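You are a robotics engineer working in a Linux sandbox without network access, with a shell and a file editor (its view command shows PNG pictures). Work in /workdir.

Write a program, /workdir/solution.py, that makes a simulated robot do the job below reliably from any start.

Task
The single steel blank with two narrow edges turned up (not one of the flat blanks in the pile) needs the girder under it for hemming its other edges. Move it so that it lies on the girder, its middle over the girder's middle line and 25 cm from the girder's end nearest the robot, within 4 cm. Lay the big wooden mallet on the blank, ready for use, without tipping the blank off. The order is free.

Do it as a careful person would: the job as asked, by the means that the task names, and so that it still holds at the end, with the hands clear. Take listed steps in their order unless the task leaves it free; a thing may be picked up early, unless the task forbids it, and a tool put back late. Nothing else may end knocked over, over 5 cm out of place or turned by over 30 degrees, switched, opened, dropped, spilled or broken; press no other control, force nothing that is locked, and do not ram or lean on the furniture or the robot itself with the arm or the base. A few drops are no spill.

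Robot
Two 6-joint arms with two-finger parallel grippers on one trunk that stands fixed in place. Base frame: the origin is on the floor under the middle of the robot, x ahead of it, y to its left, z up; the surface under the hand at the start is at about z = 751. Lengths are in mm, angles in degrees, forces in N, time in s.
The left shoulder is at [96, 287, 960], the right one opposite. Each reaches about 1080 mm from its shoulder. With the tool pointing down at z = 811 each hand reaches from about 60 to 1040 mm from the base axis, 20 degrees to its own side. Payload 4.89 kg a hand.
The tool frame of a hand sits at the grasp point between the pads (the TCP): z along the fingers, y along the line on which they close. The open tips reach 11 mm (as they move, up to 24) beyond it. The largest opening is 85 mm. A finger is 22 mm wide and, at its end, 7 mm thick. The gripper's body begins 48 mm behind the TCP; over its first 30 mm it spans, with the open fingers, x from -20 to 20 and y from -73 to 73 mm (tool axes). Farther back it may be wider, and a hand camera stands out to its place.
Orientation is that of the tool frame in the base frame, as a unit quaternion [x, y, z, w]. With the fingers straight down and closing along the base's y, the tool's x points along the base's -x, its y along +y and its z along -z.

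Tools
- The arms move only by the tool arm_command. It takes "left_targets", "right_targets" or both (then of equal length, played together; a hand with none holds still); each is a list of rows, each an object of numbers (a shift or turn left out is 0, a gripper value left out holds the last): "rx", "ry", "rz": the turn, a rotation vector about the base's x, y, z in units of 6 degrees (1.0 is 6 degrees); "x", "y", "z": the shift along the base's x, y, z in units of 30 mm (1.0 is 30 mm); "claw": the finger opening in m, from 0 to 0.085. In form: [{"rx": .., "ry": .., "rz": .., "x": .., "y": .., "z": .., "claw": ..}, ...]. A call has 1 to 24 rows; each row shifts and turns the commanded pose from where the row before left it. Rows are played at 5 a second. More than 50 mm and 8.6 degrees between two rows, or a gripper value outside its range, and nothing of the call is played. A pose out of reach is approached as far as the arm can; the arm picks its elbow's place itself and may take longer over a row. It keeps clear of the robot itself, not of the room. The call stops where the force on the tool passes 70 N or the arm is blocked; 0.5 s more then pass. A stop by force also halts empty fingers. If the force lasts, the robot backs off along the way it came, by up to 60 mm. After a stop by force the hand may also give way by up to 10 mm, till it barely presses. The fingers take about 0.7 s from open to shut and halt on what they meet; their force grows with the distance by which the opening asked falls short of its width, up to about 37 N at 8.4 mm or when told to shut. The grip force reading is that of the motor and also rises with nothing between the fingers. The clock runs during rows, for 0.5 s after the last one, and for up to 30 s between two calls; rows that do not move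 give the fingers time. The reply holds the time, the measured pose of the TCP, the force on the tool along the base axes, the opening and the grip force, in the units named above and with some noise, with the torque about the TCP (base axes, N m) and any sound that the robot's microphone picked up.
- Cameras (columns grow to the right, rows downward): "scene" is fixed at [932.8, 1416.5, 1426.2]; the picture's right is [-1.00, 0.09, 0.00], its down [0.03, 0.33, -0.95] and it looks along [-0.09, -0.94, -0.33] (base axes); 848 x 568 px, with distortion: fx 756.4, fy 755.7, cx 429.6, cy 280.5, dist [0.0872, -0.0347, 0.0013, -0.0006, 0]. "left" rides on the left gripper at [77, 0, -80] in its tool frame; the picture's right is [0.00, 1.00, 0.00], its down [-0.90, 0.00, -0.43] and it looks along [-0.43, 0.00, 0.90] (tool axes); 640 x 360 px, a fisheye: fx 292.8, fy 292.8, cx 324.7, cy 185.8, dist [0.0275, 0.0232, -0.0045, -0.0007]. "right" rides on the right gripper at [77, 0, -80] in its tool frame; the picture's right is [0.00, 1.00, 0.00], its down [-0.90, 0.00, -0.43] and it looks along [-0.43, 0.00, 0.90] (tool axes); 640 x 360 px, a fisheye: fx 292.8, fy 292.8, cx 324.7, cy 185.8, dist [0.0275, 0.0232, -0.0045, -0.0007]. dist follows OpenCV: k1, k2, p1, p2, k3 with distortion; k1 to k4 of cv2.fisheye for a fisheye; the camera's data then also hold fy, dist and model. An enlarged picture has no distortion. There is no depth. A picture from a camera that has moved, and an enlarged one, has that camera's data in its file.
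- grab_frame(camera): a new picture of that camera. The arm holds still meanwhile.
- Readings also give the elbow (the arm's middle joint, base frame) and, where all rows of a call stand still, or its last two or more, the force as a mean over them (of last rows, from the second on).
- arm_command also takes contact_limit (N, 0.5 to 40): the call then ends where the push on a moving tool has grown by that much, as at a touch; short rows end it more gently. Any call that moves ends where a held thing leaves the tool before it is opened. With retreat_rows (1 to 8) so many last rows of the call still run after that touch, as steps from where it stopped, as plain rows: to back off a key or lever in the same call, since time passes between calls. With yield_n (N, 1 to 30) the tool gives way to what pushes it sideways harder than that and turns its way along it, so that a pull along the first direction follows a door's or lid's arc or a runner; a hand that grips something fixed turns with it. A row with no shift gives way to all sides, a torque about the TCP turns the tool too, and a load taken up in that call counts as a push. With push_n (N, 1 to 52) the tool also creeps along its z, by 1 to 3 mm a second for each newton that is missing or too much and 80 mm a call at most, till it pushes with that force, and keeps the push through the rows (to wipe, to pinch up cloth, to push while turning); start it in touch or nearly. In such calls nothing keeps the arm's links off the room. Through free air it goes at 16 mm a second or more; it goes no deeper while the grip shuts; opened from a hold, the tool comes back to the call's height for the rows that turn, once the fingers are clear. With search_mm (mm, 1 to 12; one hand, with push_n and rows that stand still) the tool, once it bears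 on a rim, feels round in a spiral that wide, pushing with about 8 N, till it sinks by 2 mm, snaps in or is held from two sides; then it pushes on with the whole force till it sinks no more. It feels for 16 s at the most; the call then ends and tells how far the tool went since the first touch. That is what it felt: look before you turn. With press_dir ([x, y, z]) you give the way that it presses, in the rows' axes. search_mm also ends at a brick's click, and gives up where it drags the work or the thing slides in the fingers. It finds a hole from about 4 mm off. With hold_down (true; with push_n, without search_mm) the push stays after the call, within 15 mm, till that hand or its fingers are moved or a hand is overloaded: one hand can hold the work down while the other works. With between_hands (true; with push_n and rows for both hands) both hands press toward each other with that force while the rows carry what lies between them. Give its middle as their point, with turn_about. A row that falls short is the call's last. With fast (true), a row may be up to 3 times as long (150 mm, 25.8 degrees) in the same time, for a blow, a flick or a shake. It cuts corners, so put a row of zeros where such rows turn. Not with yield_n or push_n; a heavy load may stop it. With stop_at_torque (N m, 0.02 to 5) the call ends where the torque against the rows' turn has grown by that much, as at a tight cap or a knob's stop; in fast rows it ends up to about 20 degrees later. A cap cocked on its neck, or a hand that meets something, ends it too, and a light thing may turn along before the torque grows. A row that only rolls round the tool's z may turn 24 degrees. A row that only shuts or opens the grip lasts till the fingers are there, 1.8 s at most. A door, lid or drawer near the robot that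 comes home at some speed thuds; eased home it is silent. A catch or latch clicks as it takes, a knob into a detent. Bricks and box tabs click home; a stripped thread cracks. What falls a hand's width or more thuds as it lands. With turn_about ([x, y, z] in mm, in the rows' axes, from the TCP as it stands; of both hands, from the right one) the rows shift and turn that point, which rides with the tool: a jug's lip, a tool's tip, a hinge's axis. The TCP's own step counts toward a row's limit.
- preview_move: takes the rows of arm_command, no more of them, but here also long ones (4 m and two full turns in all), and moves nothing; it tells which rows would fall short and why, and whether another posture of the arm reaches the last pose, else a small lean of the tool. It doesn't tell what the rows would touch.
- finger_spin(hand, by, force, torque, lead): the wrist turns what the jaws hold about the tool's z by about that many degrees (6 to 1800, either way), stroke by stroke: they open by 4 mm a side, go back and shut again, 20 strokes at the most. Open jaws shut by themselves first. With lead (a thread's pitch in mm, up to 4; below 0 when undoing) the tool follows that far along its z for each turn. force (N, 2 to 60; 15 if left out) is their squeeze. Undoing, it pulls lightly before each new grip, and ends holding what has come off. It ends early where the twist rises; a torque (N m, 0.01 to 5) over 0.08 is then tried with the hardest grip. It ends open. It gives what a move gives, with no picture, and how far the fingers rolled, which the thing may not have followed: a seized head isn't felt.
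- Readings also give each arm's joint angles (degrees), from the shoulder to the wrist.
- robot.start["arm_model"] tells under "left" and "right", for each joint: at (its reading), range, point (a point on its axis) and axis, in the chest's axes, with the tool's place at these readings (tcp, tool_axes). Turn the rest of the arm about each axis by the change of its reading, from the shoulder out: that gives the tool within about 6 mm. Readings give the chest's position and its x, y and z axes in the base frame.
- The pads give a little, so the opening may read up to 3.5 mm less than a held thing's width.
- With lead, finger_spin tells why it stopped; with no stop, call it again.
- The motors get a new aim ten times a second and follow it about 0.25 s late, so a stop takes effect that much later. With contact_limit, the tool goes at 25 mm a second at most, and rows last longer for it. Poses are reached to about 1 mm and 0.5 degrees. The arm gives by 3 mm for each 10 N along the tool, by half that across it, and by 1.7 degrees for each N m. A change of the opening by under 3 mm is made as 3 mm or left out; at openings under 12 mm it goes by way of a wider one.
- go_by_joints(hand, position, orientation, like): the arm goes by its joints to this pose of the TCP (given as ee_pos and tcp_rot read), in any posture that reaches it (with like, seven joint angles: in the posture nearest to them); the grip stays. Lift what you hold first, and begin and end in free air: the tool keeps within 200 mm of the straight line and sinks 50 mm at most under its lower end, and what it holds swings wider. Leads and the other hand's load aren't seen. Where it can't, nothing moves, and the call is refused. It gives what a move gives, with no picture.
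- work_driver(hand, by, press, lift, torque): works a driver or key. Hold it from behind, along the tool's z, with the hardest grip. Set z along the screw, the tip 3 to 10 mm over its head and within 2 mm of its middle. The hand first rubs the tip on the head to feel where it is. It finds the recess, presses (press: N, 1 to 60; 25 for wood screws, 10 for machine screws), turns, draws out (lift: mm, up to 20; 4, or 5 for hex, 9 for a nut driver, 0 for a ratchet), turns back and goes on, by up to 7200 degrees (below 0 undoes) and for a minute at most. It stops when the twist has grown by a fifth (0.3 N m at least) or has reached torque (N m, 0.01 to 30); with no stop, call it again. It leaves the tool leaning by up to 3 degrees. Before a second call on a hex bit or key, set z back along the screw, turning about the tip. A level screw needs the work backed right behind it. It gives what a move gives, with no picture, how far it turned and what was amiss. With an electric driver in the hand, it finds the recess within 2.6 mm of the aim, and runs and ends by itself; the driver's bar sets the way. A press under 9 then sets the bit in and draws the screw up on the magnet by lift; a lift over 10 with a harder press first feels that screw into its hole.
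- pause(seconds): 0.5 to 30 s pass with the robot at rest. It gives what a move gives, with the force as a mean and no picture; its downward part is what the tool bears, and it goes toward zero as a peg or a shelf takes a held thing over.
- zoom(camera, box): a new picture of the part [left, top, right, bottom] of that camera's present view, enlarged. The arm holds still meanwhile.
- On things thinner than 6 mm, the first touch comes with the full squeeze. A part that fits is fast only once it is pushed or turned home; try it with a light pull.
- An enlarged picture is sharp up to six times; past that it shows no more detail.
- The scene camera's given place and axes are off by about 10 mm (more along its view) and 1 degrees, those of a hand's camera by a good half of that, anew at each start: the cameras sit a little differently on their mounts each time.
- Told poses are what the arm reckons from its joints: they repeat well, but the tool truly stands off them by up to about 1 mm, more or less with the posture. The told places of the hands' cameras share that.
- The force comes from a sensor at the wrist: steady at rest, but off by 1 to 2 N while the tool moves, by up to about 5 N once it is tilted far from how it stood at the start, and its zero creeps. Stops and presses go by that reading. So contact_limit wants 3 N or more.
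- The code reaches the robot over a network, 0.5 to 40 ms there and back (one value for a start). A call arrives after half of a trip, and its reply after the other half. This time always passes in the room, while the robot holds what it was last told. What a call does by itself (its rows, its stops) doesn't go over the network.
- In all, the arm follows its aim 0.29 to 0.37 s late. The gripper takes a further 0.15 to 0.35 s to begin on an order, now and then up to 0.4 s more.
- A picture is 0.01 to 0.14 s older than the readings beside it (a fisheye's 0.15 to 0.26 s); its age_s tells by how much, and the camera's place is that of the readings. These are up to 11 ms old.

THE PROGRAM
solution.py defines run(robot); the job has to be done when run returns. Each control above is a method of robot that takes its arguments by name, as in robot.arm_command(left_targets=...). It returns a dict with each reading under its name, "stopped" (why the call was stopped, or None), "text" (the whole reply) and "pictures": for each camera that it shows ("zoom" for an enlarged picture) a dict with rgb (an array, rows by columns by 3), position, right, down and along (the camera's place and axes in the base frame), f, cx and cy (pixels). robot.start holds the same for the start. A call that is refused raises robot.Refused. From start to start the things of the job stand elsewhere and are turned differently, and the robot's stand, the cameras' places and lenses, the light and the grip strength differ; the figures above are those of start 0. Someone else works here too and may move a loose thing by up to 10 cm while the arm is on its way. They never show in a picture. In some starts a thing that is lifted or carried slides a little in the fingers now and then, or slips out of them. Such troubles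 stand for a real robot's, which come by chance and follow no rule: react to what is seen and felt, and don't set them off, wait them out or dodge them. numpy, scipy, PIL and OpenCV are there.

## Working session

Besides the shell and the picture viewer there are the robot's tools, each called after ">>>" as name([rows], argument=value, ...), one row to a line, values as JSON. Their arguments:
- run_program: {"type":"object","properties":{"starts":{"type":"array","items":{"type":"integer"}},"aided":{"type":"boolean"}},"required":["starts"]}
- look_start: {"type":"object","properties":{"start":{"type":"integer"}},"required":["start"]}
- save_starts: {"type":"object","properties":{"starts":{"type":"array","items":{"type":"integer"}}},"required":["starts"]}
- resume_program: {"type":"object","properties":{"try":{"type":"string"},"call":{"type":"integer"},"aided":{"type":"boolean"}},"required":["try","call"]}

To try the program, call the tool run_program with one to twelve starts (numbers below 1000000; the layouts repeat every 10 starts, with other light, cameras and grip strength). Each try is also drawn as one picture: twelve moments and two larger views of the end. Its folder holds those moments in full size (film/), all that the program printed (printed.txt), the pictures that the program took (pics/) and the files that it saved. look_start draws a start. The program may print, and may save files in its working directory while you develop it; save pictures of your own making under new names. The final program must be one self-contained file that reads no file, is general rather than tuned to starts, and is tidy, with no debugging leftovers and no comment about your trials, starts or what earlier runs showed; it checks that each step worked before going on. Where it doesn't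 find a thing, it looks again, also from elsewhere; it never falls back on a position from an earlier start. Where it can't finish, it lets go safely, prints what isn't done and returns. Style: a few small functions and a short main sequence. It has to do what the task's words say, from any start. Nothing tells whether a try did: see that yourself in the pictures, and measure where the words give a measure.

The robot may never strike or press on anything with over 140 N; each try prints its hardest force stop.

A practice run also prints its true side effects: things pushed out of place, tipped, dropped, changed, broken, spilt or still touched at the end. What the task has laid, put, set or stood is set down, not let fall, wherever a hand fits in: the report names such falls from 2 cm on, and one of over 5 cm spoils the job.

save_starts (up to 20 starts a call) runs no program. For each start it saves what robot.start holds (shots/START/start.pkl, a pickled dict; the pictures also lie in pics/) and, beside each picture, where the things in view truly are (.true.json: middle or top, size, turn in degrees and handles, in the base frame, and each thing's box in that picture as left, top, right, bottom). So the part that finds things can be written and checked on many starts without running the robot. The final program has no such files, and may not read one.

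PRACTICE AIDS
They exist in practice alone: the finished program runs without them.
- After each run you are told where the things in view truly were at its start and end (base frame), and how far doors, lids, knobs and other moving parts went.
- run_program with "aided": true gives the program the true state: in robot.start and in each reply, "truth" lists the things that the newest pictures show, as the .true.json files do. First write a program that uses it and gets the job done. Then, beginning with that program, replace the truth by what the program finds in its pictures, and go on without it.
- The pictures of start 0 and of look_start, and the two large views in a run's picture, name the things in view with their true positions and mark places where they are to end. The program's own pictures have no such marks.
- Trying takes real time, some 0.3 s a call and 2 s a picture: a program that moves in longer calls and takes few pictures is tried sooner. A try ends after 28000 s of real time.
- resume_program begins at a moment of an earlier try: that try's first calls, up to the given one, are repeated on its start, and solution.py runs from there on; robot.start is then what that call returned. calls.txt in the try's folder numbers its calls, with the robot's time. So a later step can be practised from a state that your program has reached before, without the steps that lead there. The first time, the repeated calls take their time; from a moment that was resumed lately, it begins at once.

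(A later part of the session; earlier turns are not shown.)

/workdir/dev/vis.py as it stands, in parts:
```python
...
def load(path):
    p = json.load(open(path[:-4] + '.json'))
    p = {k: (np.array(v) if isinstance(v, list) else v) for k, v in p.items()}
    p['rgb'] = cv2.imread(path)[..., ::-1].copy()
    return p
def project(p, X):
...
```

View /workdir/dev/t.png

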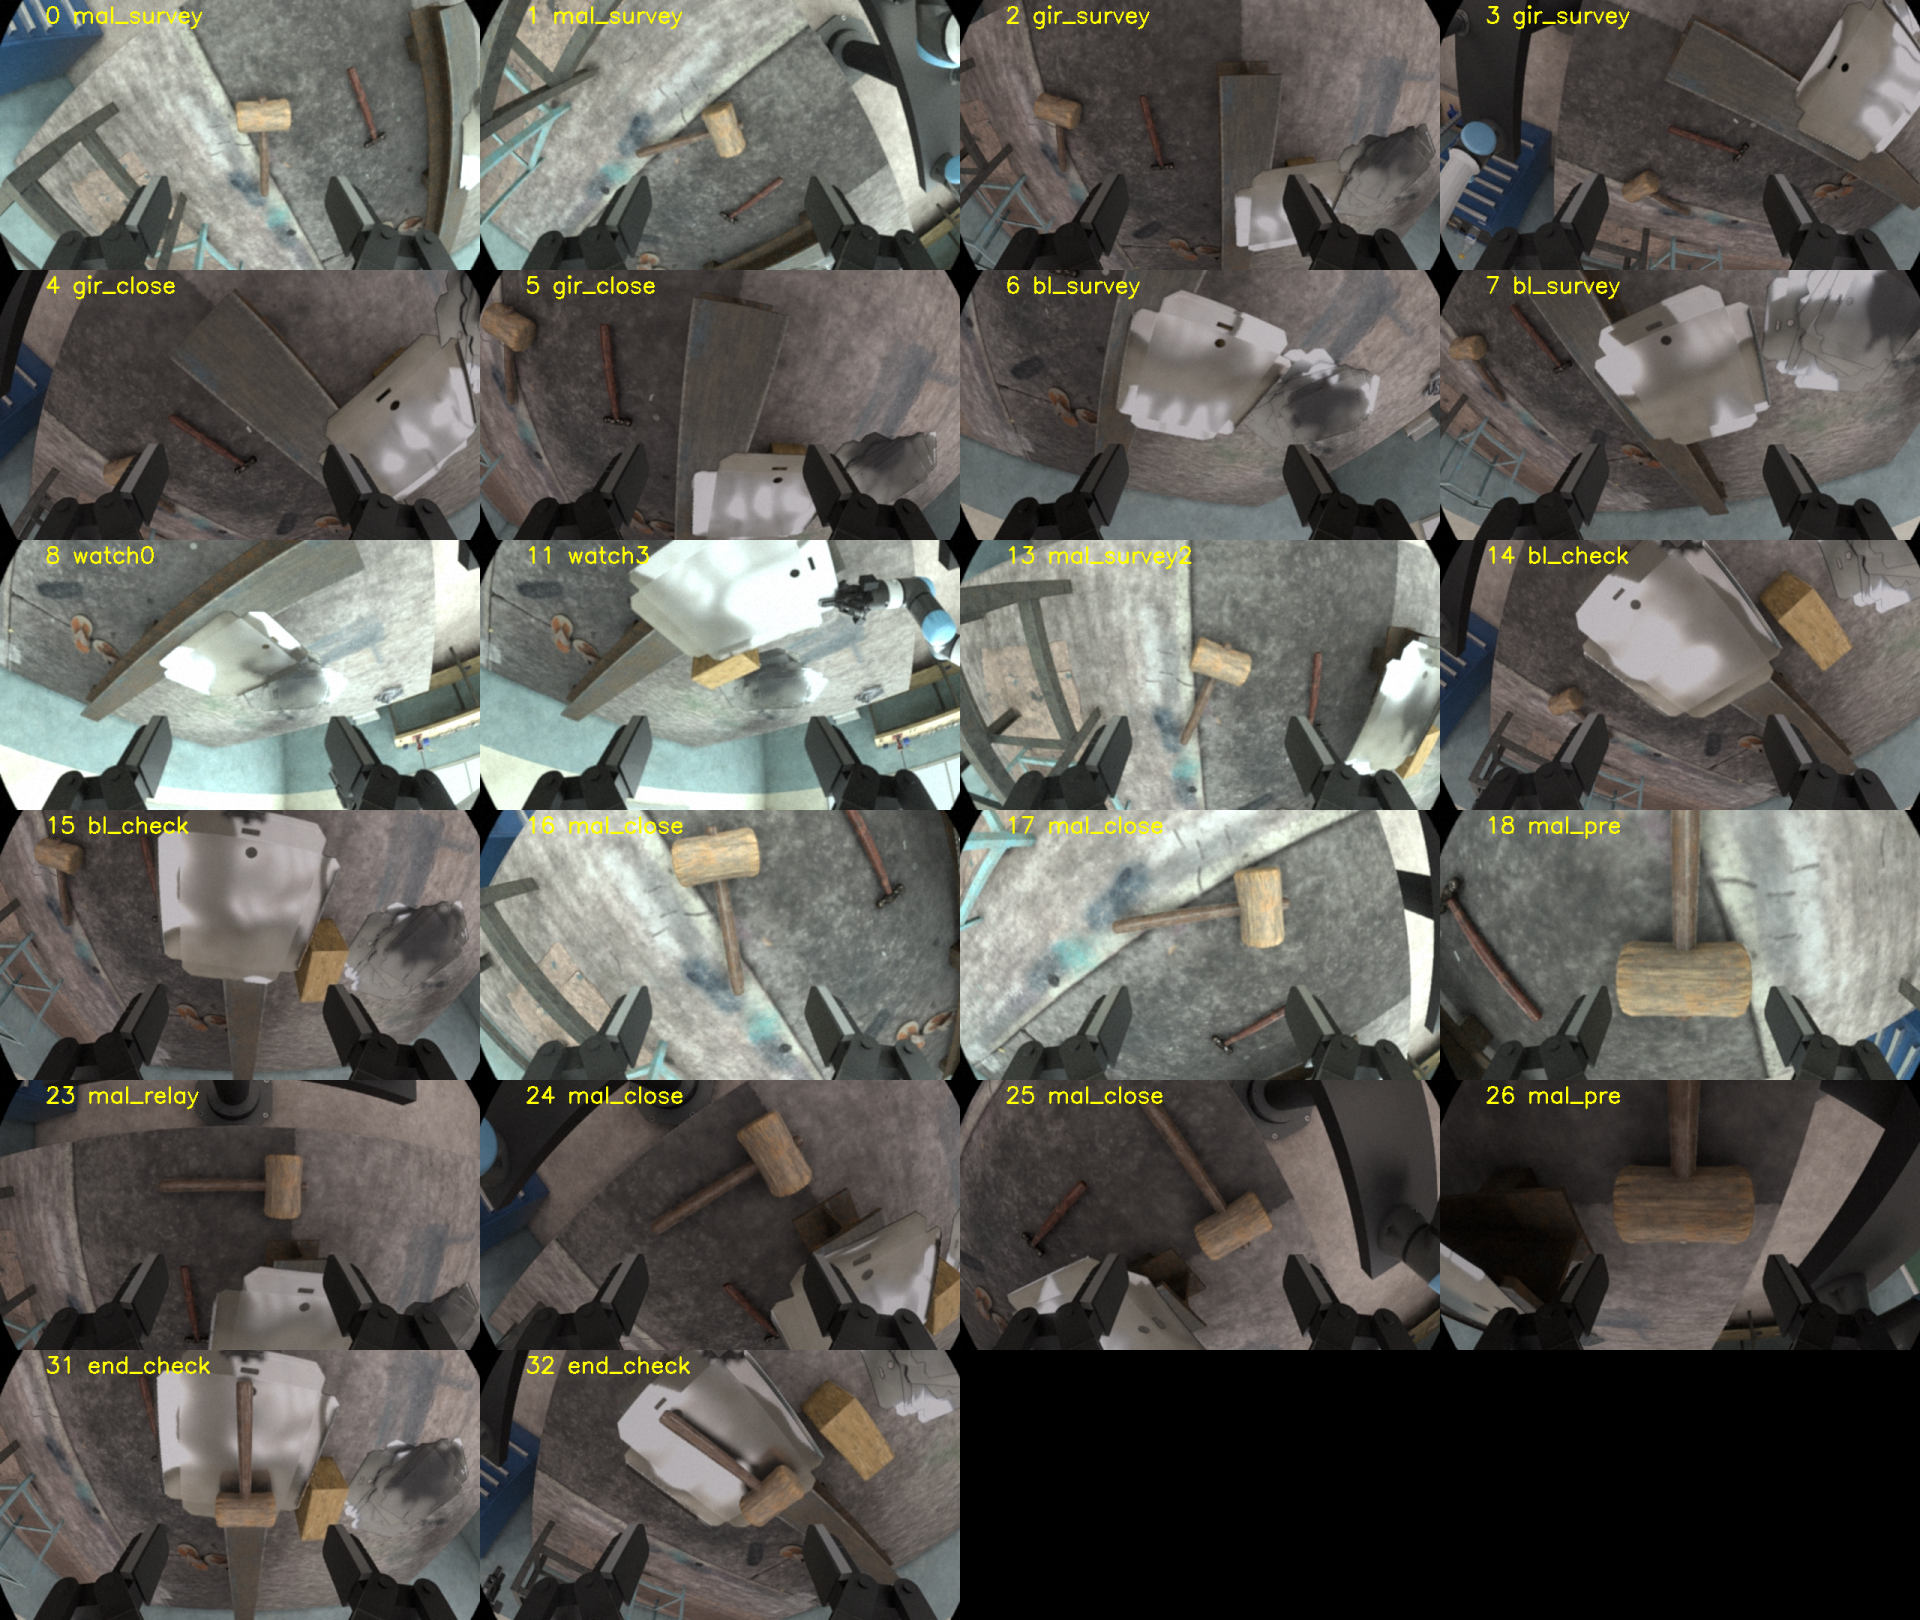

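```bash
cd /workdir; cat > dev/data.py <<'E'
import pickle,glob,numpy as np,cv2
from scipy.spatial.transform import Rotation as Rot
B, M, G = 'half-hemmed blank', 'wooden mallet', 'steel girder'
def hd(d): return np.array([np.cos(np.radians(d)), np.sin(np.radians(d)), 0])
def log(r): return pickle.load(open(r+'/log.pkl','rb'))
def tg(e):
    g=e['truth'][G]; y=g['yaw']+90; p=np.array(g['centre'])-800*hd(y); p[2]=g['foot_top_z'][1]; return np.r_[p,y]
def tb(e):
    b=e['truth'][B]; return np.r_[b['centre'],b['yaw']+90]
def tm(e):
    m=e['truth'][M]; r=m['size'][2]/2; k=m['size'][0]/2-12-r
    return np.r_[np.array(m['centre'])+hd(m['yaw'])*k+np.array([0,0,k*np.sin(np.radians(m['tilt']))]),m['yaw']]
RUNS=sorted(glob.glob('runs/005_*')+glob.glob('runs/006_*'))
E
cat > dev/t.py <<'E'
import sys; sys.path.insert(0,'dev')
from data import *; from vis import *; from mont import mont
def loc(p,pose,xr,yr,res):
    X,Y=np.meshgrid(np.arange(*xr,res),np.arange(yr[1],yr[0],-res))
    P=pose[:3]+X[...,None]*hd(pose[3])+Y[...,None]*hd(pose[3]+90)
    im=cv2.remap(p['rgb'][...,::-1].copy(),project(p,P).astype(np.float32),None,cv2.INTER_CUBIC)
    for x in range(-400,401,50):
        for y in range(-400,401,50):
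            cv2.circle(im,(int((x-xr[0])/res),int((yr[1]-y)/res)),2 if (x or y) else 4,(0,0,255),-1)
    return im
ims=[]
for r,i in (('runs/006_start6',7),('runs/006_start5',14)):
    e=log(r)[i]; ims.append(loc(e['pic'],tb(e),(-260,260),(-220,220),0.667))
ims2=[]
for r,i in (('runs/006_start6',17),('runs/006_start13',17),('runs/006_start2',24),('runs/006_start4',17)):
    e=log(r)[i]; ims2.append(loc(e['pic'],tm(e),(-400,120),(-110,110),0.667)); print(e['truth'][M]['size'])
cv2.imwrite('dev/t.png',np.vstack([np.hstack(ims),np.hstack(ims2[:2]),np.hstack(ims2[2:])]))
E
python3 dev/t.py
```

```text
[360.0, 145.0, 85.0]
[390.0, 157.0, 80.0]
[347.0, 140.0, 85.0]
[381.0, 153.0, 78.0]
```

View /workdir/dev/t.png

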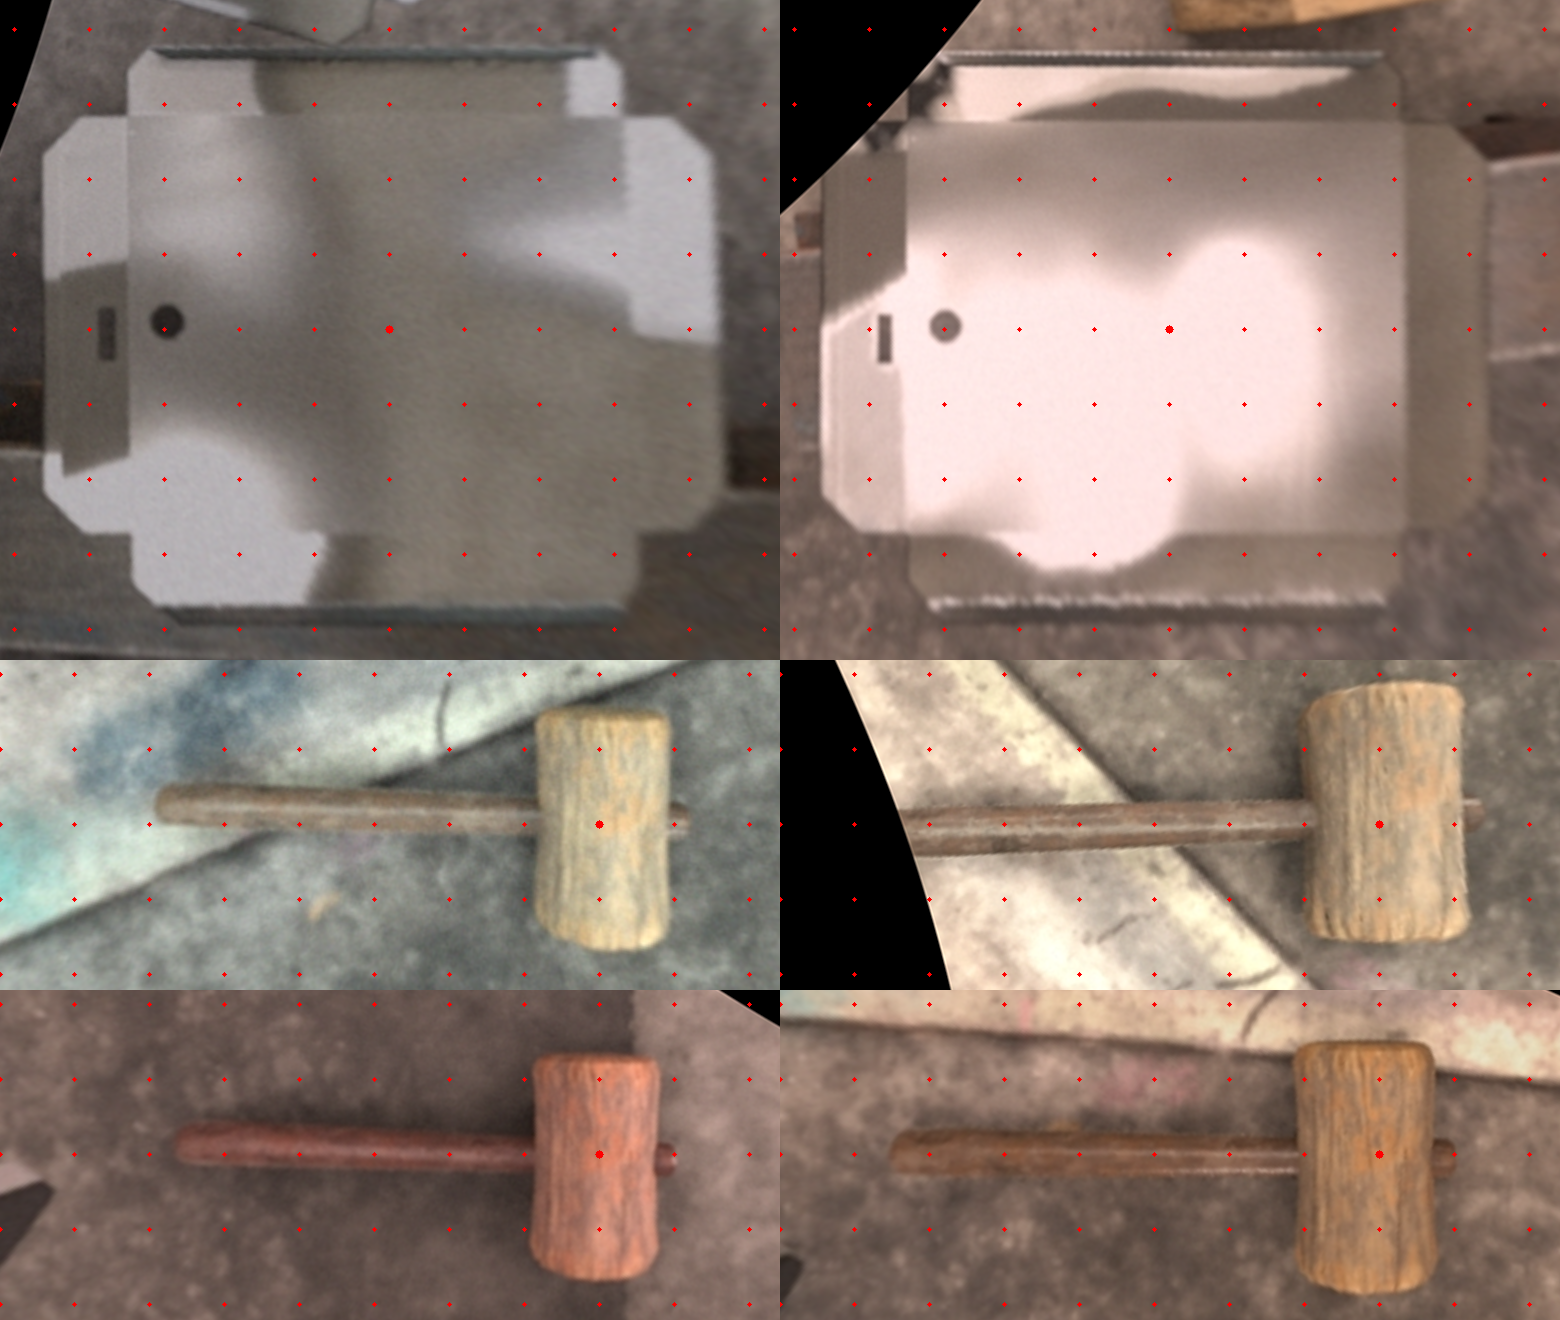

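```bash
cd /workdir; cat > dev/cal.py <<'E'
import sys,time; sys.path.insert(0,'dev')
from data import *
from itertools import combinations
from scipy.optimize import least_squares
np.set_printoptions(precision=1,suppress=True,linewidth=150)
def axes(p): return np.array([p['right'],p['down'],p['along']])
def rays(p,uv):
    K=np.array([[p['f'],0,p['cx']],[0,p['fy'],p['cy']],[0,0,1]])
    q=(uv-[p['cx'],p['cy']])/[p['f'],p['fy']]; r=np.hypot(*q.T)+1e-9
    t=np.linspace(0,1.4,200); th=np.interp(r,t*np.polyval([*p['dist'][::-1],1],t*t),t)
    return np.c_[q*(np.sin(th)/r)[:,None],np.cos(th)]
def mask(p):
    h,w=p['rgb'].shape[:2]; v,u=np.mgrid[:h,:w]
    return ((np.hypot(u-p['cx'],v-p['cy'])<315)&~((v>225)&(abs(u-p['cx'])>80))).astype(np.uint8)
def feats(p):
    g=cv2.createCLAHE(4,(8,4)).apply(cv2.cvtColor(p['rgb'],cv2.COLOR_RGB2GRAY))
    k,d=cv2.SIFT_create(2500,contrastThreshold=0.02).detectAndCompute(g,mask(p))
    return rays(p,np.array([x.pt for x in k])),d
def calib(ps):
    F=[feats(p) for p in ps]; pairs=[]
    def hit(p,r,x):
        A=axes(p); o=p['position']+x[:3]@A; d=Rot.from_rotvec(x[3:6],degrees=True).apply(r)@A
        return o[:2]+d[:,:2]*((x[6]-o[2])/d[:,2:])
    x0=np.r_[np.zeros(6),751]
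    for i,j in combinations(range(len(ps)),2):
        m=np.array([(a.queryIdx,a.trainIdx) for a,b in cv2.BFMatcher().knnMatch(F[i][1],F[j][1],2) if a.distance<0.75*b.distance])
        a,b=F[i][0][m[:,0]],F[j][0][m[:,1]]
        ok=np.linalg.norm(hit(ps[i],a,x0)-hit(ps[j],b,x0),axis=1)<45
        pairs.append((ps[i],a[ok],ps[j],b[ok]))
    def res(x): return np.concatenate([(hit(p,a,x)-hit(q,b,x)).ravel() for p,a,q,b in pairs]+[np.tile(x[:6]/[4,4,4,.5,.5,.5]*.5,PR)])
    x=x0
    for s in (10,1.5): x=least_squares(res,x,loss='cauchy',f_scale=s).x
    return x,[len(p[1]) for p in pairs],np.median(abs(res(x)))
PR=20
if __name__=='__main__':
  for r in RUNS[:8]:
    L=log(r); z=L[0]['truth'][G]['foot_top_z'][0]
    for idx in ([0,1],[0,1,13,16,17,8],[2,3],[2,3,4,5,6,7],[23,24,25]):
        t=time.time(); x,n,m=calib([L[i]['pic'] for i in idx]); x[6]-=z
        print(r[-7:],L[idx[0]]['side'][0],len(idx),x[:3],np.round(x[3:6]*10,1),round(x[6],1),sum(n),round(m,2),round(time.time()-t,1))
E
python3 dev/cal.py
```

```text
_start3 r 2 [-15.5 237.3   0.5] [ 0.  -0.1 -0. ] 733.9 555 0.04 0.3
_start3 r 6 [  4.2  17.7 -50.4] [-8.5 -8.   8.4] 58.6 4113 1.99 0.9
_start3 l 2 [2.8 4.5 3.4] [-1.   4.3 -6.2] 25.5 321 0.57 0.2
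_start3 l 6 [-5.  -8.7 -1.2] [-0.1  7.2 -1.8] -17.6 2913 1.81 1.0
_start3 l 3 [0.7 0.4 0.5] [-0.7  2.9  1.5] -10.8 225 0.62 0.3
_start9 r 2 [-15.2 222.6   0.5] [-13.1   7.2   4.1] 673.9 351 0.41 0.2
_start9 r 6 [  0.7   7.2 -14.6] [-7.1  2.9 -8.6] 28.8 3208 1.74 0.9
_start9 l 2 [2.7 1.7 1.5] [-2.9  6.1  0.1] -13.2 239 0.37 0.2
_start9 l 6 [-0.3  8.7  3.9] [-0.3 10.4 -3.5] 3.6 2530 1.68 0.9
_start9 l 3 [ 0.  -0.1  0. ] [-4.   0.4 -6.2] -0.9 203 0.62 0.4
_start1 r 2 [-14.4 192.6   0.6] [-7.1  8.2  5.1] 587.5 594 0.28 0.2
_start1 r 6 [ -3.   -1.1 -12.7] [-9.   5.4 -3.4] 21.7 5134 1.38 1.0
_start1 l 2 [7.9 2.7 2.5] [ 2.   2.5 -8.3] 13.2 145 0.83 0.2
_start1 l 6 [ -1.6   5.7 -15. ] [ 1.9 10.4 -9.7] 7.7 2425 2.15 0.9
_start1 l 3 [ -3.6   0.8 -14.5] [  2.   17.6 -37. ] -0.1 576 1.31 0.3
start10 r 2 [-14.  215.    0.5] [ 2.1 -0.7  0. ] 657.2 496 0.1 0.2
start10 r 6 [ 5.4 -0.5 -7.8] [ 4.6 -4.7  7.9] 5.2 4572 0.91 1.0
start10 l 2 [4.  3.6 3. ] [-1.3  3.8 -7.9] -3.1 185 0.79 0.2
start10 l 6 [-11.6   9.    8.8] [ 6.2 13.  -1.1] -12.7 3209 2.39 0.9
start10 l 3 [-10.5   2.5   1.4] [ -2.1  21.9 -51.3] 1.1 976 1.2 0.3
start13 r 2 [-15.  190.7   0.6] [ 6.2 -0.5  0.4] 583.4 462 0.23 0.3
start13 r 6 [  2.6   6.3 -12.1] [  3.3 -14.9  33. ] 27.0 4726 1.27 1.0
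start13 l 2 [3.3 3.1 2.5] [ 3.5  3.  -1.2] 14.5 207 0.52 0.2
start13 l 6 [-0.6 -4.1  7.7] [6.7 3.3 1.4] -13.1 1795 1.7 0.9
start13 l 3 [ 3.2 -4.1  2.3] [ 2.9 -0.1 -0.9] -2.0 560 0.74 0.4
start19 r 2 [-15.6 220.2   0.5] [-4.1  2.9  1.9] 675.9 263 0.23 0.2
start19 r 6 [  5.4   3.  -34.1] [0.  0.3 0.1] 19.4 2777 1.19 0.9
start19 l 2 [-6.2  5.9  3.2] [-3.4  5.   0.4] 22.5 170 0.77 0.2
start19 l 6 [-3.9 -4.7 -1.3] [-4.7  2.9 -0.7] -0.5 2137 1.45 1.2
start19 l 3 [-6.7 -4.  -3.5] [ -5.3   6.5 -19.2] 5.8 766 0.94 0.3
_start2 r 2 [-14.2 234.4   0.4] [ 0.5 -0.8 -0.3] 708.3 643 0.09 0.3
_start2 r 6 [ -1.6  13.6 -32.9] [-1.9  8.6 -9.2] 28.2 4965 1.07 1.1
_start2 l 2 [5.1 2.4 2.2] [-0.7  3.  -8.3] 15.1 221 0.6 0.2
_start2 l 6 [-0.5  4.9 -9.9] [ 2.1  6.  -7.8] 1.3 2871 1.53 0.9
_start2 l 3 [-1.7 -3.1 -3.8] [ -0.9  10.2 -30.1] -3.0 778 0.74 0.3
_start4 r 2 [-15.7 213.7   0.5] [-0.2  4.6  2.7] 654.9 430 0.27 0.2
_start4 r 6 [  1.6 -10.2   2.8] [-1.5  0.7 -0.1] -3.4 4489 1.77 0.9
_start4 l 2 [2.  2.2 1.8] [-2.8  3.8  0.4] 22.6 166 0.4 0.2
_start4 l 6 [-0.7 -6.6  6.1] [0.5 3.6 1.6] -11.3 2283 1.22 0.9
_start4 l 3 [ 1.7 -4.8 -2.4] [-3.8 -0.9  1.2] 5.8 672 0.55 0.3
```

```bash
cd /workdir; cat > dev/see.py <<'E'
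import cv2
import numpy as np
from scipy.optimize import minimize
from scipy.spatial.transform import Rotation as Rot

UP = np.array([0.0, 0.0, 1.0])

def turn(yaw, pitch=0.0, roll=0.0):
    return Rot.from_euler("ZYX", [yaw, pitch, roll], degrees=True)

def unit(v):
    return v / np.linalg.norm(v)

def at(pose, along=0.0, left=0.0, up=0.0):
    return pose[:3] + turn(pose[3]).apply([along, left, up])

def project(pic, points):
    x, y, z = np.moveaxis((points - pic["position"]) @ np.array([pic["right"], pic["down"], pic["along"]]).T, -1, 0)
    off_axis = np.hypot(x, y) + 1e-9
    angle = np.arctan2(off_axis, z)
    gain = angle * np.polyval([*pic["dist"][::-1], 1], np.minimum(angle, 1.5) ** 2) / off_axis
    return np.stack([pic["cx"] + pic["f"] * gain * x, pic["cy"] + pic["fy"] * gain * y], -1)

def clear_part(pic):
    row, col = np.indices(pic["rgb"].shape[:2])
    side = abs(col - pic["cx"])
    fingers = (side > 80) & (row > 222 + 0.6 * np.maximum(side - 150, 0))
    return np.float32((np.hypot(side, row - pic["cy"]) < 315) & ~fingers)

def sample(image, pixels):
    return cv2.remap(image, np.float32(pixels), None, cv2.INTER_LINEAR)

def blur(image, sigma):
    return cv2.GaussianBlur(image, (0, 0), sigma)

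CH = 3.0
def edge_field(rgb, valid):
    mix = np.float32([[1 / 3, 1 / 3, 1 / 3], [CH * .5, 0, -CH * .5], [CH / 3, -CH * 2 / 3, CH / 3]])
    gy, gx = np.gradient(blur(np.log(np.float32(rgb) + 15) @ mix.T, 1.0), axis=(0, 1))
    power = (gx * gx + gy * gy).sum(2)
    weight = cv2.erode(valid, np.ones((7, 7))) / (power + 0.7 * blur(power, 5) + np.median(power[valid > 0.5]))
    return np.dstack([(gx * gx - gy * gy).sum(2), 2 * (gx * gy).sum(2)]) * weight[..., None]

def strokes(lines, spacing=8):
    out = []
    for line in lines:
        line = np.array([(*p, 0)[:3] for p in line], float)
        for a, b in zip(line, line[1:]):
            cuts = np.linspace(a, b, int(np.linalg.norm(b - a) / spacing) + 2)
            out += zip(cuts, cuts[1:])
    return np.array(out)

def make_blank():
    corner = np.array([(226, 0), (226, 114), (202, 138.5), (169, 138.5), (169, 168), (152, 185), (0, 185)])
    ring = [(-143 + 11 * np.cos(t), 11 * np.sin(t)) for t in np.linspace(0, 2 * np.pi, 17)]
    slot = [(-189, -25), (-179, -25), (-179, 9), (-189, 9), (-189, -25)]
    return strokes([corner * (i, j) for i in (1, -1) for j in (1, -1)] + [ring, slot])
BLANK = make_blank()
GIRDER = strokes([[(240, 66.5), (0, 66.5), (0, -66.5), (500, -66.5)], [(0, 66.5), (0, -66.5)], [(0, 66.5), (0, -66.5)]])

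def girder_outline(shape, eye):
    return GIRDER * (1 + shape[0])

def blank_outline(shape, eye):
    return BLANK * (1 + shape[0]) @ turn(0, *shape[1:]).as_matrix().T

def rod_outline(a, b, ra, rb, eye, n):
    axis = unit(b - a)
    side = unit(np.cross(axis, eye - a))
    front = np.cross(side, axis)
    lines = [np.linspace(a + s * ra * side + 6 * axis, b + s * rb * side - 6 * axis, n) for s in (1, -1)]
    t = np.linspace(0.3, np.pi - 0.3, 12)[:, None]
    ends = [e + 0.9 * r * (np.cos(t) * side - np.sin(t) * front * np.sign((eye - e) @ out)) for e, r, out in ((a, ra, -axis), (b, rb, axis))]
    return lines, ends

def mallet_outline(shape, eye):
    size, radius = 1 + shape[0], 41.5 + shape[1]
    half = np.array([0, 74 * size, 0])
    butt = np.array([-314 * size, 0, 15 - radius])
    sides, faces = rod_outline(-half, half, radius, radius, eye, 16)
    handle, ends = rod_outline(0.2 * butt, butt, 13 * size, 16 * size, eye, 22)
    return np.concatenate([np.stack([l[:-1], l[1:]], 1) for l in sides + faces + handle + [ends[1][::3]]])

def agreement(outline, pose, views, level):
    total = seen = 0
    frame = turn(pose[3]).as_matrix()
    for pic in views:
        ends = project(pic, outline(pose[4:], (pic["position"] - pose[:3]) @ frame) @ frame.T + pose[:3])
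        angle = 2 * np.arctan2(*(ends[:, 1] - ends[:, 0]).T[::-1])
        cos, sin, valid = sample(pic["edges"][level], ends.mean(1)[None])[0].T
        total -= np.mean(cos * np.cos(angle) + sin * np.sin(angle))
        seen += valid.mean()
    return total / max(seen, 0.7 * len(views))

def prepare(pic):
    valid = clear_part(pic)
    field = np.dstack([edge_field(pic["rgb"], valid), valid])
    pic["edges"] = [blur(field, 2.5), field]
    return pic

def candidates(outline, views, guess, radius, sweep, count, cell=3):
    n = int((radius + 350) / cell)
    x, y = np.meshgrid(*[np.arange(-n, n + 1) * cell] * 2)
    ground = guess[:3] + np.dstack([x, y, 0 * x])
    field = 0
    for pic in views:
        pixels = project(pic, ground)
        field = field + blur(edge_field(sample(pic["rgb"], pixels), sample(clear_part(pic), pixels)), 1.5)
    best, best_yaw = np.full(x.shape, -np.inf), np.zeros(x.shape)
    model = outline(guess[4:], 1e4 * UP)
    half = int(np.linalg.norm(model, axis=2).max() / cell) + 2
    for yaw in guess[3] + np.arange(-sweep, sweep + 1, 2.5):
        ends = model @ turn(yaw).as_matrix().T[:, :2] / cell
        angle = 2 * np.arctan2(*(ends[:, 1] - ends[:, 0]).T[::-1])
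        col, row = np.rint(ends.mean(1) + half).astype(int).T
        stencil = np.zeros((2 * half + 1, 2 * half + 1, 2), np.float32)
        np.add.at(stencil, (row, col), -np.c_[np.cos(angle), np.sin(angle)])
        score = sum(cv2.filter2D(field[..., k], -1, stencil[..., k], borderType=cv2.BORDER_CONSTANT) for k in (0, 1))
        best_yaw[score > best] = yaw
        best = np.maximum(best, score)
    best[np.hypot(x, y) > radius] = -np.inf
    for _ in range(count):
        peak = np.unravel_index(best.argmax(), best.shape)
        yield np.r_[ground[peak], best_yaw[peak], guess[4:]]
        best[np.hypot(x - x[peak], y - y[peak]) < 20] = -np.inf

def refine(outline, views, pose, spread):
    step = np.zeros(len(pose))
    for level in (0, 1):
        step = minimize(lambda s: 0.004 * s[2:] @ s[2:] - agreement(outline, pose + s * spread, views, level), step, method="Nelder-Mead",
                        options=dict(initial_simplex=step + np.r_[[0 * step], np.eye(len(step))] * (0.8, 0.4)[level], xatol=0.03, fatol=1e-3, maxfev=400)).x
    pose = pose + step * spread
    return agreement(outline, pose, views, 1), pose

def find(outline, views, guess, spread, radius, sweep, count=4):
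    return sorted((refine(outline, views, c, np.array(spread)) for c in candidates(outline, views, np.array(guess, float), radius, sweep, count)), key=lambda f: -f[0])
E
cat > dev/t1.py <<'E'
import sys,time; sys.path.insert(0,'dev')
from data import *; from see import *
np.set_printoptions(precision=1,suppress=True,linewidth=170)
def rep(f,t):
    s,p=f[0]; d=p[:4]-t; d[3]=(d[3]+180)%360-180
    o=[x[0] for x in f if np.linalg.norm(x[1][:2]-p[:2])>15 or abs((x[1][3]-p[3]+180)%360-180)>8]
    return f"{s:.2f}/{max(o+[0]):.2f} [{d[0]:4.0f}{d[1]:4.0f}{d[2]:4.0f}{d[3]:5.1f}] {p[4]*100:3.0f}"
if __name__=='__main__':
  for r in RUNS:
    L=log(r); V=lambda *i:[prepare(L[k]['pic']) for k in i]; t=time.time(); o=[]
    if sys.argv[1]=='g':
        for i in ((2,3),(4,5),(2,3,4,5)):
            o.append(rep(find(girder_outline,V(*i),[540,100,928,0,0],[6,6,10,1.5,.02],280,20),tg(L[5])))
    if sys.argv[1]=='b':
        g=tg(L[5])
        for i in ((6,7),(9,),(11,),(14,15),(31,32)):
            o.append(rep(find(blank_outline,V(*i),[*at(g,380,90),g[3],0,0,0],[6,6,10 if len(i)>1 else 3,1.5,.02,1,1],280,40),tb(L[i[-1]])))
    if sys.argv[1]=='m':
        for i in ((0,1),(13,),(16,17),(18,),(23,24),(26,),(31,32)):
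            m=tm(L[i[-1]])
            o.append(rep(find(mallet_outline,V(*i),[m[0]+60,m[1]-40,790+177*(i[0]>30) if len(i)>1 else m[2],0,0,0],[6,6,10 if len(i)>1 else 3,2,.04,2],300,180),m))
    print(r[-2:],' | '.join(o),round(time.time()-t))
E
python3 dev/t1.py g > dev/og & python3 dev/t1.py b > dev/ob; wait; cat dev/og dev/ob; python3 dev/t1.py m
```

```text
t3 0.74/0.53 [   3   2  -2 -0.9]  -1 | 0.74/0.00 [   5   6   2 -0.7]  -2 | 0.56/0.36 [   5   3  -7 -1.0]   1 2
t9 0.52/0.43 [  -3  -1 -14 -0.4]  -2 | 0.64/0.53 [  -2   2 -19 -0.4]   5 | 0.51/0.00 [  -3  -2 -15 -0.3]  -1 2
t1 0.58/0.54 [   4  -5  -6 -0.7]   0 | 0.62/0.51 [   1  -5  -1  0.0]  -2 | 0.54/0.39 [   4  -4  -2 -0.3]  -1 2
10 0.66/0.42 [  -5  -7 -16 -0.0]   3 | 0.73/0.54 [  -6  -7 -17  0.6]   6 | 0.63/0.42 [  -6 -10 -19  0.3]   2 2
13 0.62/0.51 [   0   3   4 -0.3]   0 | 0.61/0.00 [   2   4   7 -0.3]  -1 | 0.56/0.43 [   1   4   5 -0.4]  -0 2
19 0.65/0.55 [   1   7  -3 -0.2]   1 | 0.65/0.51 [  -0   8   4 -0.0]  -1 | 0.62/0.42 [   0   8   1  0.0]   0 2
t2 0.63/0.52 [   3  -7  -3 -0.5]   0 | 0.63/0.48 [   4  -5  -1 -0.2]  -1 | 0.53/0.36 [   3  -4   2 -0.6]  -2 2
t4 0.60/0.48 [   3  -5   2  0.2]   0 | 0.67/0.50 [   2  -3   7  0.2]  -1 | 0.58/0.41 [   2  -5   3  0.2]  -0 2
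t5 0.64/0.24 [  -3   1 -24 -0.6]  -0 | 0.66/0.52 [  -5   6 -19 -0.6]   4 | 0.61/0.44 [  -5   2 -21 -0.5]  -0 2
t6 0.63/0.52 [  -1   8 -17 -0.6]   2 | 0.60/0.51 [  -4   7 -14 -0.5]   4 | 0.55/0.43 [  -5   8 -12 -0.4]   3 2
t7 0.51/0.47 [ -11 -13 -19 -0.1]   0 | 0.58/0.46 [  -1  -4 -10 -0.3]   3 | 0.45/0.00 [ -12  -8 -13 -0.2]  -1 2
t8 0.74/0.54 [   1  -3 -13  0.5]   3 | 0.69/0.52 [  -2  -3  -7  1.0]   1 | 0.67/0.46 [  -1  -3  -9  0.8]   1 2Traceback (most recent call last):
  File "/workdir/dev/t1.py", line 17, in <module>
    o.append(rep(find(blank_outline,V(*i),[*at(g,380,90),g[3],0,0,0],[6,6,10 if len(i)>1 else 3,1.5,.02,1,1],280,40),tb(L[i[-1]])))
                                    ~^^^^
  File "/workdir/dev/t1.py", line 10, in <lambda>
    L=log(r); V=lambda *i:[prepare(L[k]['pic']) for k in i]; t=time.time(); o=[]
                                   ~^^^
IndexError: list index out of range
Traceback (most recent call last):
  File "/workdir/dev/t1.py", line 20, in <module>
    m=tm(L[i[-1]])
         ~^^^^^^^
IndexError: list index out of range
```

```bash
cd /workdir; sed -i "s/RUNS=sorted.*/RUNS=sorted(glob.glob('runs\/006_*'))/" dev/data.py; python3 dev/t1.py m > dev/om & python3 dev/t1.py b > dev/ob; wait; cat dev/ob; echo; cat dev/om | sed 's/  */ /g'
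```

```text
t1 0.54/0.25 [  -2  -3   7 -0.3]  -3 | 0.67/0.35 [   4  -1  -4 -0.4]   1 | 0.59/0.24 [   1   1  -8 -0.5]   2 | 0.55/0.32 [  -2  -4   2 -0.3]  -2 | 0.50/0.00 [  -0  -3  -3 -0.5]  -1 4
10 0.60/0.29 [   1  -1  -7 -0.8]   2 | 0.64/0.37 [  14   9  -3 -0.5]   2 | 0.59/0.37 [  11  11 -13 -0.4]   3 | 0.59/0.34 [  -4  -1  -7  0.1]   2 | 0.45/0.30 [  -8  -4 -11 -0.4]   1 4
13 0.66/0.27 [  -1  -2   8 -0.3]  -1 | 0.61/0.47 [   7  16   3  0.7]   3 | 0.67/0.23 [   5  12  -4  0.8]   4 | 0.58/0.24 [  -1  -4   6 -0.5]  -1 | 0.48/0.24 [  -3  -3   8 -0.2]  -1 4
19 0.68/0.29 [   0   4   1  0.5]   0 | 0.63/0.00 [  24  21 -13  0.7]   2 | 0.65/0.00 [  23  19 -22  0.4]   4 | 0.59/0.27 [   2   2  -3  0.4]   1 | 0.48/0.24 [   1   3  -4  0.4]   1 4
t2 0.66/0.30 [   1  -3   1 -0.3]  -2 | 0.65/0.35 [   7  -6  -5 -0.4]   1 | 0.66/0.37 [   8   3 -13 -0.2]   2 | 0.65/0.35 [   1  -2   1 -0.3]  -1 | 0.56/0.27 [   2  -3  -2 -0.3]  -0 4
t4 0.69/0.29 [   1  -4   3  0.1]  -1 | 0.64/0.31 [   5  -0   3  0.3]   0 | 0.58/0.21 [   5   5  -5 -0.6]   2 | 0.61/0.28 [   0  -5   1  0.4]   0 | 0.49/0.00 [  -2  -3   4  0.5]  -0 4
t5 0.51/0.00 [   4  -3 -15 -0.7]   1 | 0.63/0.45 [   8   5   1 -0.2]   1 | 0.56/0.26 [   7   3  -5  0.3]   2 | 0.57/0.39 [  -4  -5 -13 -0.3]   1 | 0.50/0.32 [  -5  -3 -12 -0.1]   1 4
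t6 0.73/0.30 [  -1   2  -7 -0.3]   1 | 0.55/0.30 [  -9 -13   1 -0.5]  -1 | 0.66/0.30 [  -3   0 -10 -0.3]   1 | 0.61/0.28 [   3   2 -11  0.2]   2 | 0.55/0.24 [   1   3 -13  0.2]   3 4
t7 0.54/0.26 [   3  -8  -7 -0.4]   1 | 0.61/0.48 [  19   9   2 -0.2]   1 | 0.61/0.25 [  17  12  -7 -0.3]   2 | 0.48/0.25 [  -2  -8  -9  0.1]   2 | 0.44/0.27 [  -2  -7 -13  0.1]   3 4
t8 0.69/0.31 [   1   2  -8  0.7]   0 | 0.63/0.36 [   0  -9  -1  0.1]  -1 | 0.57/0.23 [   2  -3  -8 -1.1]   1 | 0.59/0.32 [  -2   0  -7  0.3]   0 | 0.50/0.27 [  -1   1  -9  0.1]   1 4

t1 0.62/0.00 [ 0 -8 -2 -0.1] 0 | 0.71/0.49 [ -3 -10 1 -0.5] 2 | 0.67/0.00 [ 2 -5 1 -0.1] 1 | 0.54/0.33 [ -1 3 1 -0.2] 3 | 0.68/0.00 [ 3 -11 -16 -0.3] 2 | 0.60/0.13 [ 4 -6 -1 -0.6] -6 | 0.66/0.00 [ -10 -5 -2 -0.6] -1 18
10 0.68/0.00 [ -6 -10 24 -0.4] -0 | 0.70/0.00 [ 1 -5 1 -0.5] 3 | 0.62/0.00 [ -8 -4 21 -0.6] -1 | 0.44/0.42 [ 37 -6 0 -1.0] 2 | 0.59/0.39 [ -7 -8 4 -0.5] 4 | 0.37/0.27 [-163 35 3 92.4] -1 | 0.67/0.00 [ -2 -2 -17 -0.4] 8 19
13 0.56/0.00 [ -11 -4 30 1.3] 0 | 0.67/0.00 [ -1 2 1 1.6] 6 | 0.61/0.00 [ -8 -3 20 1.5] 1 | 0.37/0.25 [ 19 25 0 1.2] -1 | 0.60/0.00 [ 1 -9 -3 1.0] 4 | 0.21/0.18 [ 54 -41 -2 91.6] -2 | 0.62/0.38 [ -11 -2 8 -0.1] 3 18
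19 0.56/0.33 [ 1 -2 12 -0.1] -10 | 0.64/0.00 [ 4 -7 -1 -0.4] -9 | 0.52/0.25 [ 0 -5 12 0.0] -13 | 0.44/0.31 [ 13 6 -2 -0.4] -8 | 0.65/0.00 [ -1 2 13 0.1] -9 | 0.55/0.25 [ -3 15 -2 0.3] -1 | 0.65/0.00 [ 1 5 2 0.3] -7 18
t2 0.61/0.00 [ -1 -8 -8 -0.7] -5 | 0.72/0.00 [ -9 -12 -1 -1.0] -8 | 0.70/0.00 [ -6 -4 -11 -0.6] -5 | 0.64/0.23 [ 3 4 1 -0.8] -10 | 0.71/0.00 [ 4 -2 -11 -0.9] -6 | 0.60/0.45 [ 2 13 -3 -0.8] -5 | 0.66/0.41 [ 3 -6 -3 -0.8] -7 18
t4 0.62/0.00 [ 8 -7 22 0.2] -1 | 0.65/0.00 [ 14 -6 1 0.2] 2 | 0.62/0.00 [ 11 -2 15 0.1] -1 | 0.48/0.21 [ -4 4 -1 -1.1] 1 | 0.66/0.00 [ -1 -11 5 0.7] 1 | 0.34/0.30 [ -0 10 2 1.2] 2 | 0.67/0.37 [ -11 -2 5 0.1] 1 17
t5 0.62/0.00 [ -4 -5 8 1.4] -3 | 0.65/0.00 [ -4 -6 -1 0.9] -1 | 0.59/0.00 [ 0 1 3 1.0] -2 | 0.51/0.37 [ 9 3 -1 0.2] 2 | 0.57/0.00 [ -7 -6 -5 -0.1] -1 | 0.28/0.19 [-151 -54 -4 86.5] -3 | 0.66/0.00 [ -4 -2 -16 -0.0] -0 17
t6 0.64/0.00 [ 3 -2 -14 -1.0] -1 | 0.66/0.00 [ -8 -2 0 -1.0] -4 | 0.66/0.00 [ -4 4 -24 -0.9] 2 | 0.55/0.33 [ -1 0 -2 -0.6] -0 | 0.60/0.00 [ -4 2 1 -0.1] -3 | 0.58/0.31 [ -0 -8 -1 -0.6] -6 | 0.64/0.00 [ 3 4 -11 0.4] -2 16
t7 0.50/0.49 [ 18 3 3 0.1] 1 | 0.67/0.37 [ 14 -8 1 -1.0] 1 | 0.51/0.23 [ 11 -11 1 -0.8] -0 | 0.62/0.34 [ -0 5 1 -0.6] -2 | 0.66/0.00 [ -6 -9 -4 -0.5] 4 | 0.52/0.30 [ 5 1 -2 -0.6] 4 | 0.68/0.39 [ -5 -8 -12 -0.2] 5 17
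t8 0.59/0.00 [ -4 -8 2 0.0] -1 | 0.67/0.33 [ -5 -11 -0 -0.5] -1 | 0.59/0.00 [ 1 -2 -9 0.1] 1 | 0.57/0.34 [ 4 2 0 0.3] -2 | 0.58/0.38 [ -6 -3 2 0.0] -2 | 0.61/0.26 [ -1 -8 -1 0.3] -5 | 0.64/0.43 [ -5 2 -6 0.5] -1 17
```

```bash
cd /workdir; cat > dev/cal2.py <<'E'
from cal import *
def calib(ps):
    F=[feats(p) for p in ps]; pairs=[]
    def miss(p,a,q,b,x):
        R=Rot.from_rotvec(x[3:],degrees=True); A,B=axes(p),axes(q)
        base=p['position']-q['position']+x[:3]@(A-B); base/=np.linalg.norm(base)
        a,b=R.apply(a)@A,R.apply(b)@B
        return p['f']*(np.cross(a,b)@base)/np.sqrt(2-(a@base)**2-(b@base)**2)
    x0=np.zeros(6)
    for i,j in combinations(range(len(ps)),2):
        m=np.array([(a.queryIdx,a.trainIdx) for a,b in cv2.BFMatcher().knnMatch(F[i][1],F[j][1],2) if a.distance<0.75*b.distance])
        a,b=F[i][0][m[:,0]],F[j][0][m[:,1]]
        ok=abs(miss(ps[i],a,ps[j],b,x0))<12
        pairs.append((ps[i],a[ok],ps[j],b[ok]))
    def res(x): return np.concatenate([miss(*p,x) for p in pairs]+[np.tile(x/[4,4,4,.5,.5,.5]*.1,PR)])
    x=x0
    for s in (3,.5): x=least_squares(res,x,loss='cauchy',f_scale=s).x
    return x,[len(p[1]) for p in pairs],np.median(abs(res(x)))
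PR=30
def apply(p,x):
    A=axes(p); q=dict(p); q['position']=p['position']+x[:3]@A
    q['right'],q['down'],q['along']=Rot.from_rotvec(x[3:],degrees=True).as_matrix().T@A
    return q
if __name__=='__main__':
  for r in RUNS[:5]:
    L=log(r)
    for idx in ([0,1,13],[0,1,8],[0,1,13,16,17,8,18],[2,3,6],[2,3,4,5,6,7],[2,3,4,5,6,7,23,24,25]):
        t=time.time(); x,n,m=calib([L[i]['pic'] for i in idx])
        print(r[-2:],L[idx[0]]['side'][0],len(idx),x[:3],np.round(x[3:6]*10,1),sum(n),round(m,2),round(time.time()-t,1))
E
cd /workdir && PYTHONPATH=dev python3 dev/cal2.py
```

```text
Traceback (most recent call last):
  File "/workdir/dev/cal2.py", line 1, in <module>
    from cal import *
  File "/workdir/dev/cal.py", line 2, in <module>
    from data import *
  File "/workdir/dev/data.py", line 1, in <module>
    import pickle,glob,numpy as np,cv2
ModuleNotFoundError: No module named 'cv2'
```

```bash
cd /workdir && python3 dev/cal2.py
```

```text
t1 r 3 [ -1.1  10.6 -36.9] [-9.8  0.   8.4] 1872 0.12 0.3
t1 r 3 [-3.8 -5.3 -4.1] [-8.5  4.4  0.3] 698 0.11 0.3
t1 r 7 [ -1.5   3.2 -21.8] [-9.7  3.9 -4.7] 5711 0.33 5.1
t1 l 3 [ -2.1  -7.  -17.9] [-0.2  6.8 -6.5] 455 0.18 0.3
t1 l 6 [ -2.2   6.  -18.7] [ 2.1  9.6 -8.7] 2521 0.49 0.8
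t1 l 9 [ -0.3   2.8 -16. ] [ 2.8  7.1 -5.6] 4294 0.57 1.5
10 r 3 [  6.5  -3.5 -21.7] [ 1.9 -2.8 -7.1] 1661 0.14 0.3
10 r 3 [ 7.4 -3.4 -2.8] [ 1.2 -4.7 -2.2] 543 0.11 0.3
10 r 7 [ 4.6 -4.7 -2.3] [ 2.7 -3.1  3.8] 5544 0.22 0.9
10 l 3 [-0.7  7.  -3. ] [-0.5  6.8 -5.8] 547 0.14 0.3
10 l 6 [-9.4 -1.2 12.6] [5.1 9.3 1.8] 3393 0.6 0.8
10 l 9 [-11.1   6.2   5.5] [ 1.2 12.9 -0. ] 6317 0.6 1.5
13 r 3 [ -5.3  17.1 -34.7] [ 6.7 -2.7 -1.6] 1606 0.13 0.3
13 r 3 [-0.8  2.8  1.1] [ 6.9 -6.9  5.4] 483 0.11 0.3
13 r 7 [-2.2  1.8 -8.1] [ 0.8 -6.7 11.8] 5771 0.37 1.0
13 l 3 [ 2.6 -1.  -0. ] [ 4.2  2.8 -0.8] 349 0.08 0.3
13 l 6 [ -1.3 -11.8  14.5] [6.8 2.3 3.8] 1853 0.34 0.7
13 l 9 [ 0.2 -0.2  2.3] [6.7 2.6 2.9] 3790 0.34 1.4
19 r 3 [  8.1  12.  -77.9] [-2.4 -3.4  2.3] 906 0.2 0.3
19 r 3 [  6.6  -1.7 -29.8] [-1.7 -1.6  0.2] 366 0.16 0.3
19 r 7 [  4.2   2.2 -34.4] [-0.4  1.2  0.3] 3345 0.34 1.0
19 l 3 [-5.3  1.8 -6.4] [-8.   3.6  1.3] 396 0.16 0.3
19 l 6 [-5.9 -2.7 -2.2] [-3.8  3.4  0.4] 2307 0.34 0.7
19 l 9 [-6.5 -2.9 -3.2] [-4.6  3.   1.1] 4039 0.36 1.4
t2 r 3 [  7.7  34.5 -93.3] [-3.6 -3.8 14.2] 2052 0.17 0.3
t2 r 3 [ 0.2 -3.1 -2.2] [-2.5  6.2 -1.8] 687 0.12 0.3
t2 r 7 [  1.8  22.7 -48.1] [-2.1  5.  -7.9] 5441 0.25 1.1
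t2 l 3 [ 2.7 -3.6 -5.5] [-0.4  4.4 -9. ] 450 0.13 0.3
t2 l 6 [-1.5  6.7 -8.7] [ 4.3  7.1 -6.3] 2983 0.25 0.7
t2 l 9 [-2.1  3.6 -9. ] [ 3.   6.4 -5.1] 5917 0.32 1.4/workdir/dev/cal2.py:8: RuntimeWarning: invalid value encountered in sqrt
  return p['f']*(np.cross(a,b)@base)/np.sqrt(2-(a@base)**2-(b@base)**2)
```

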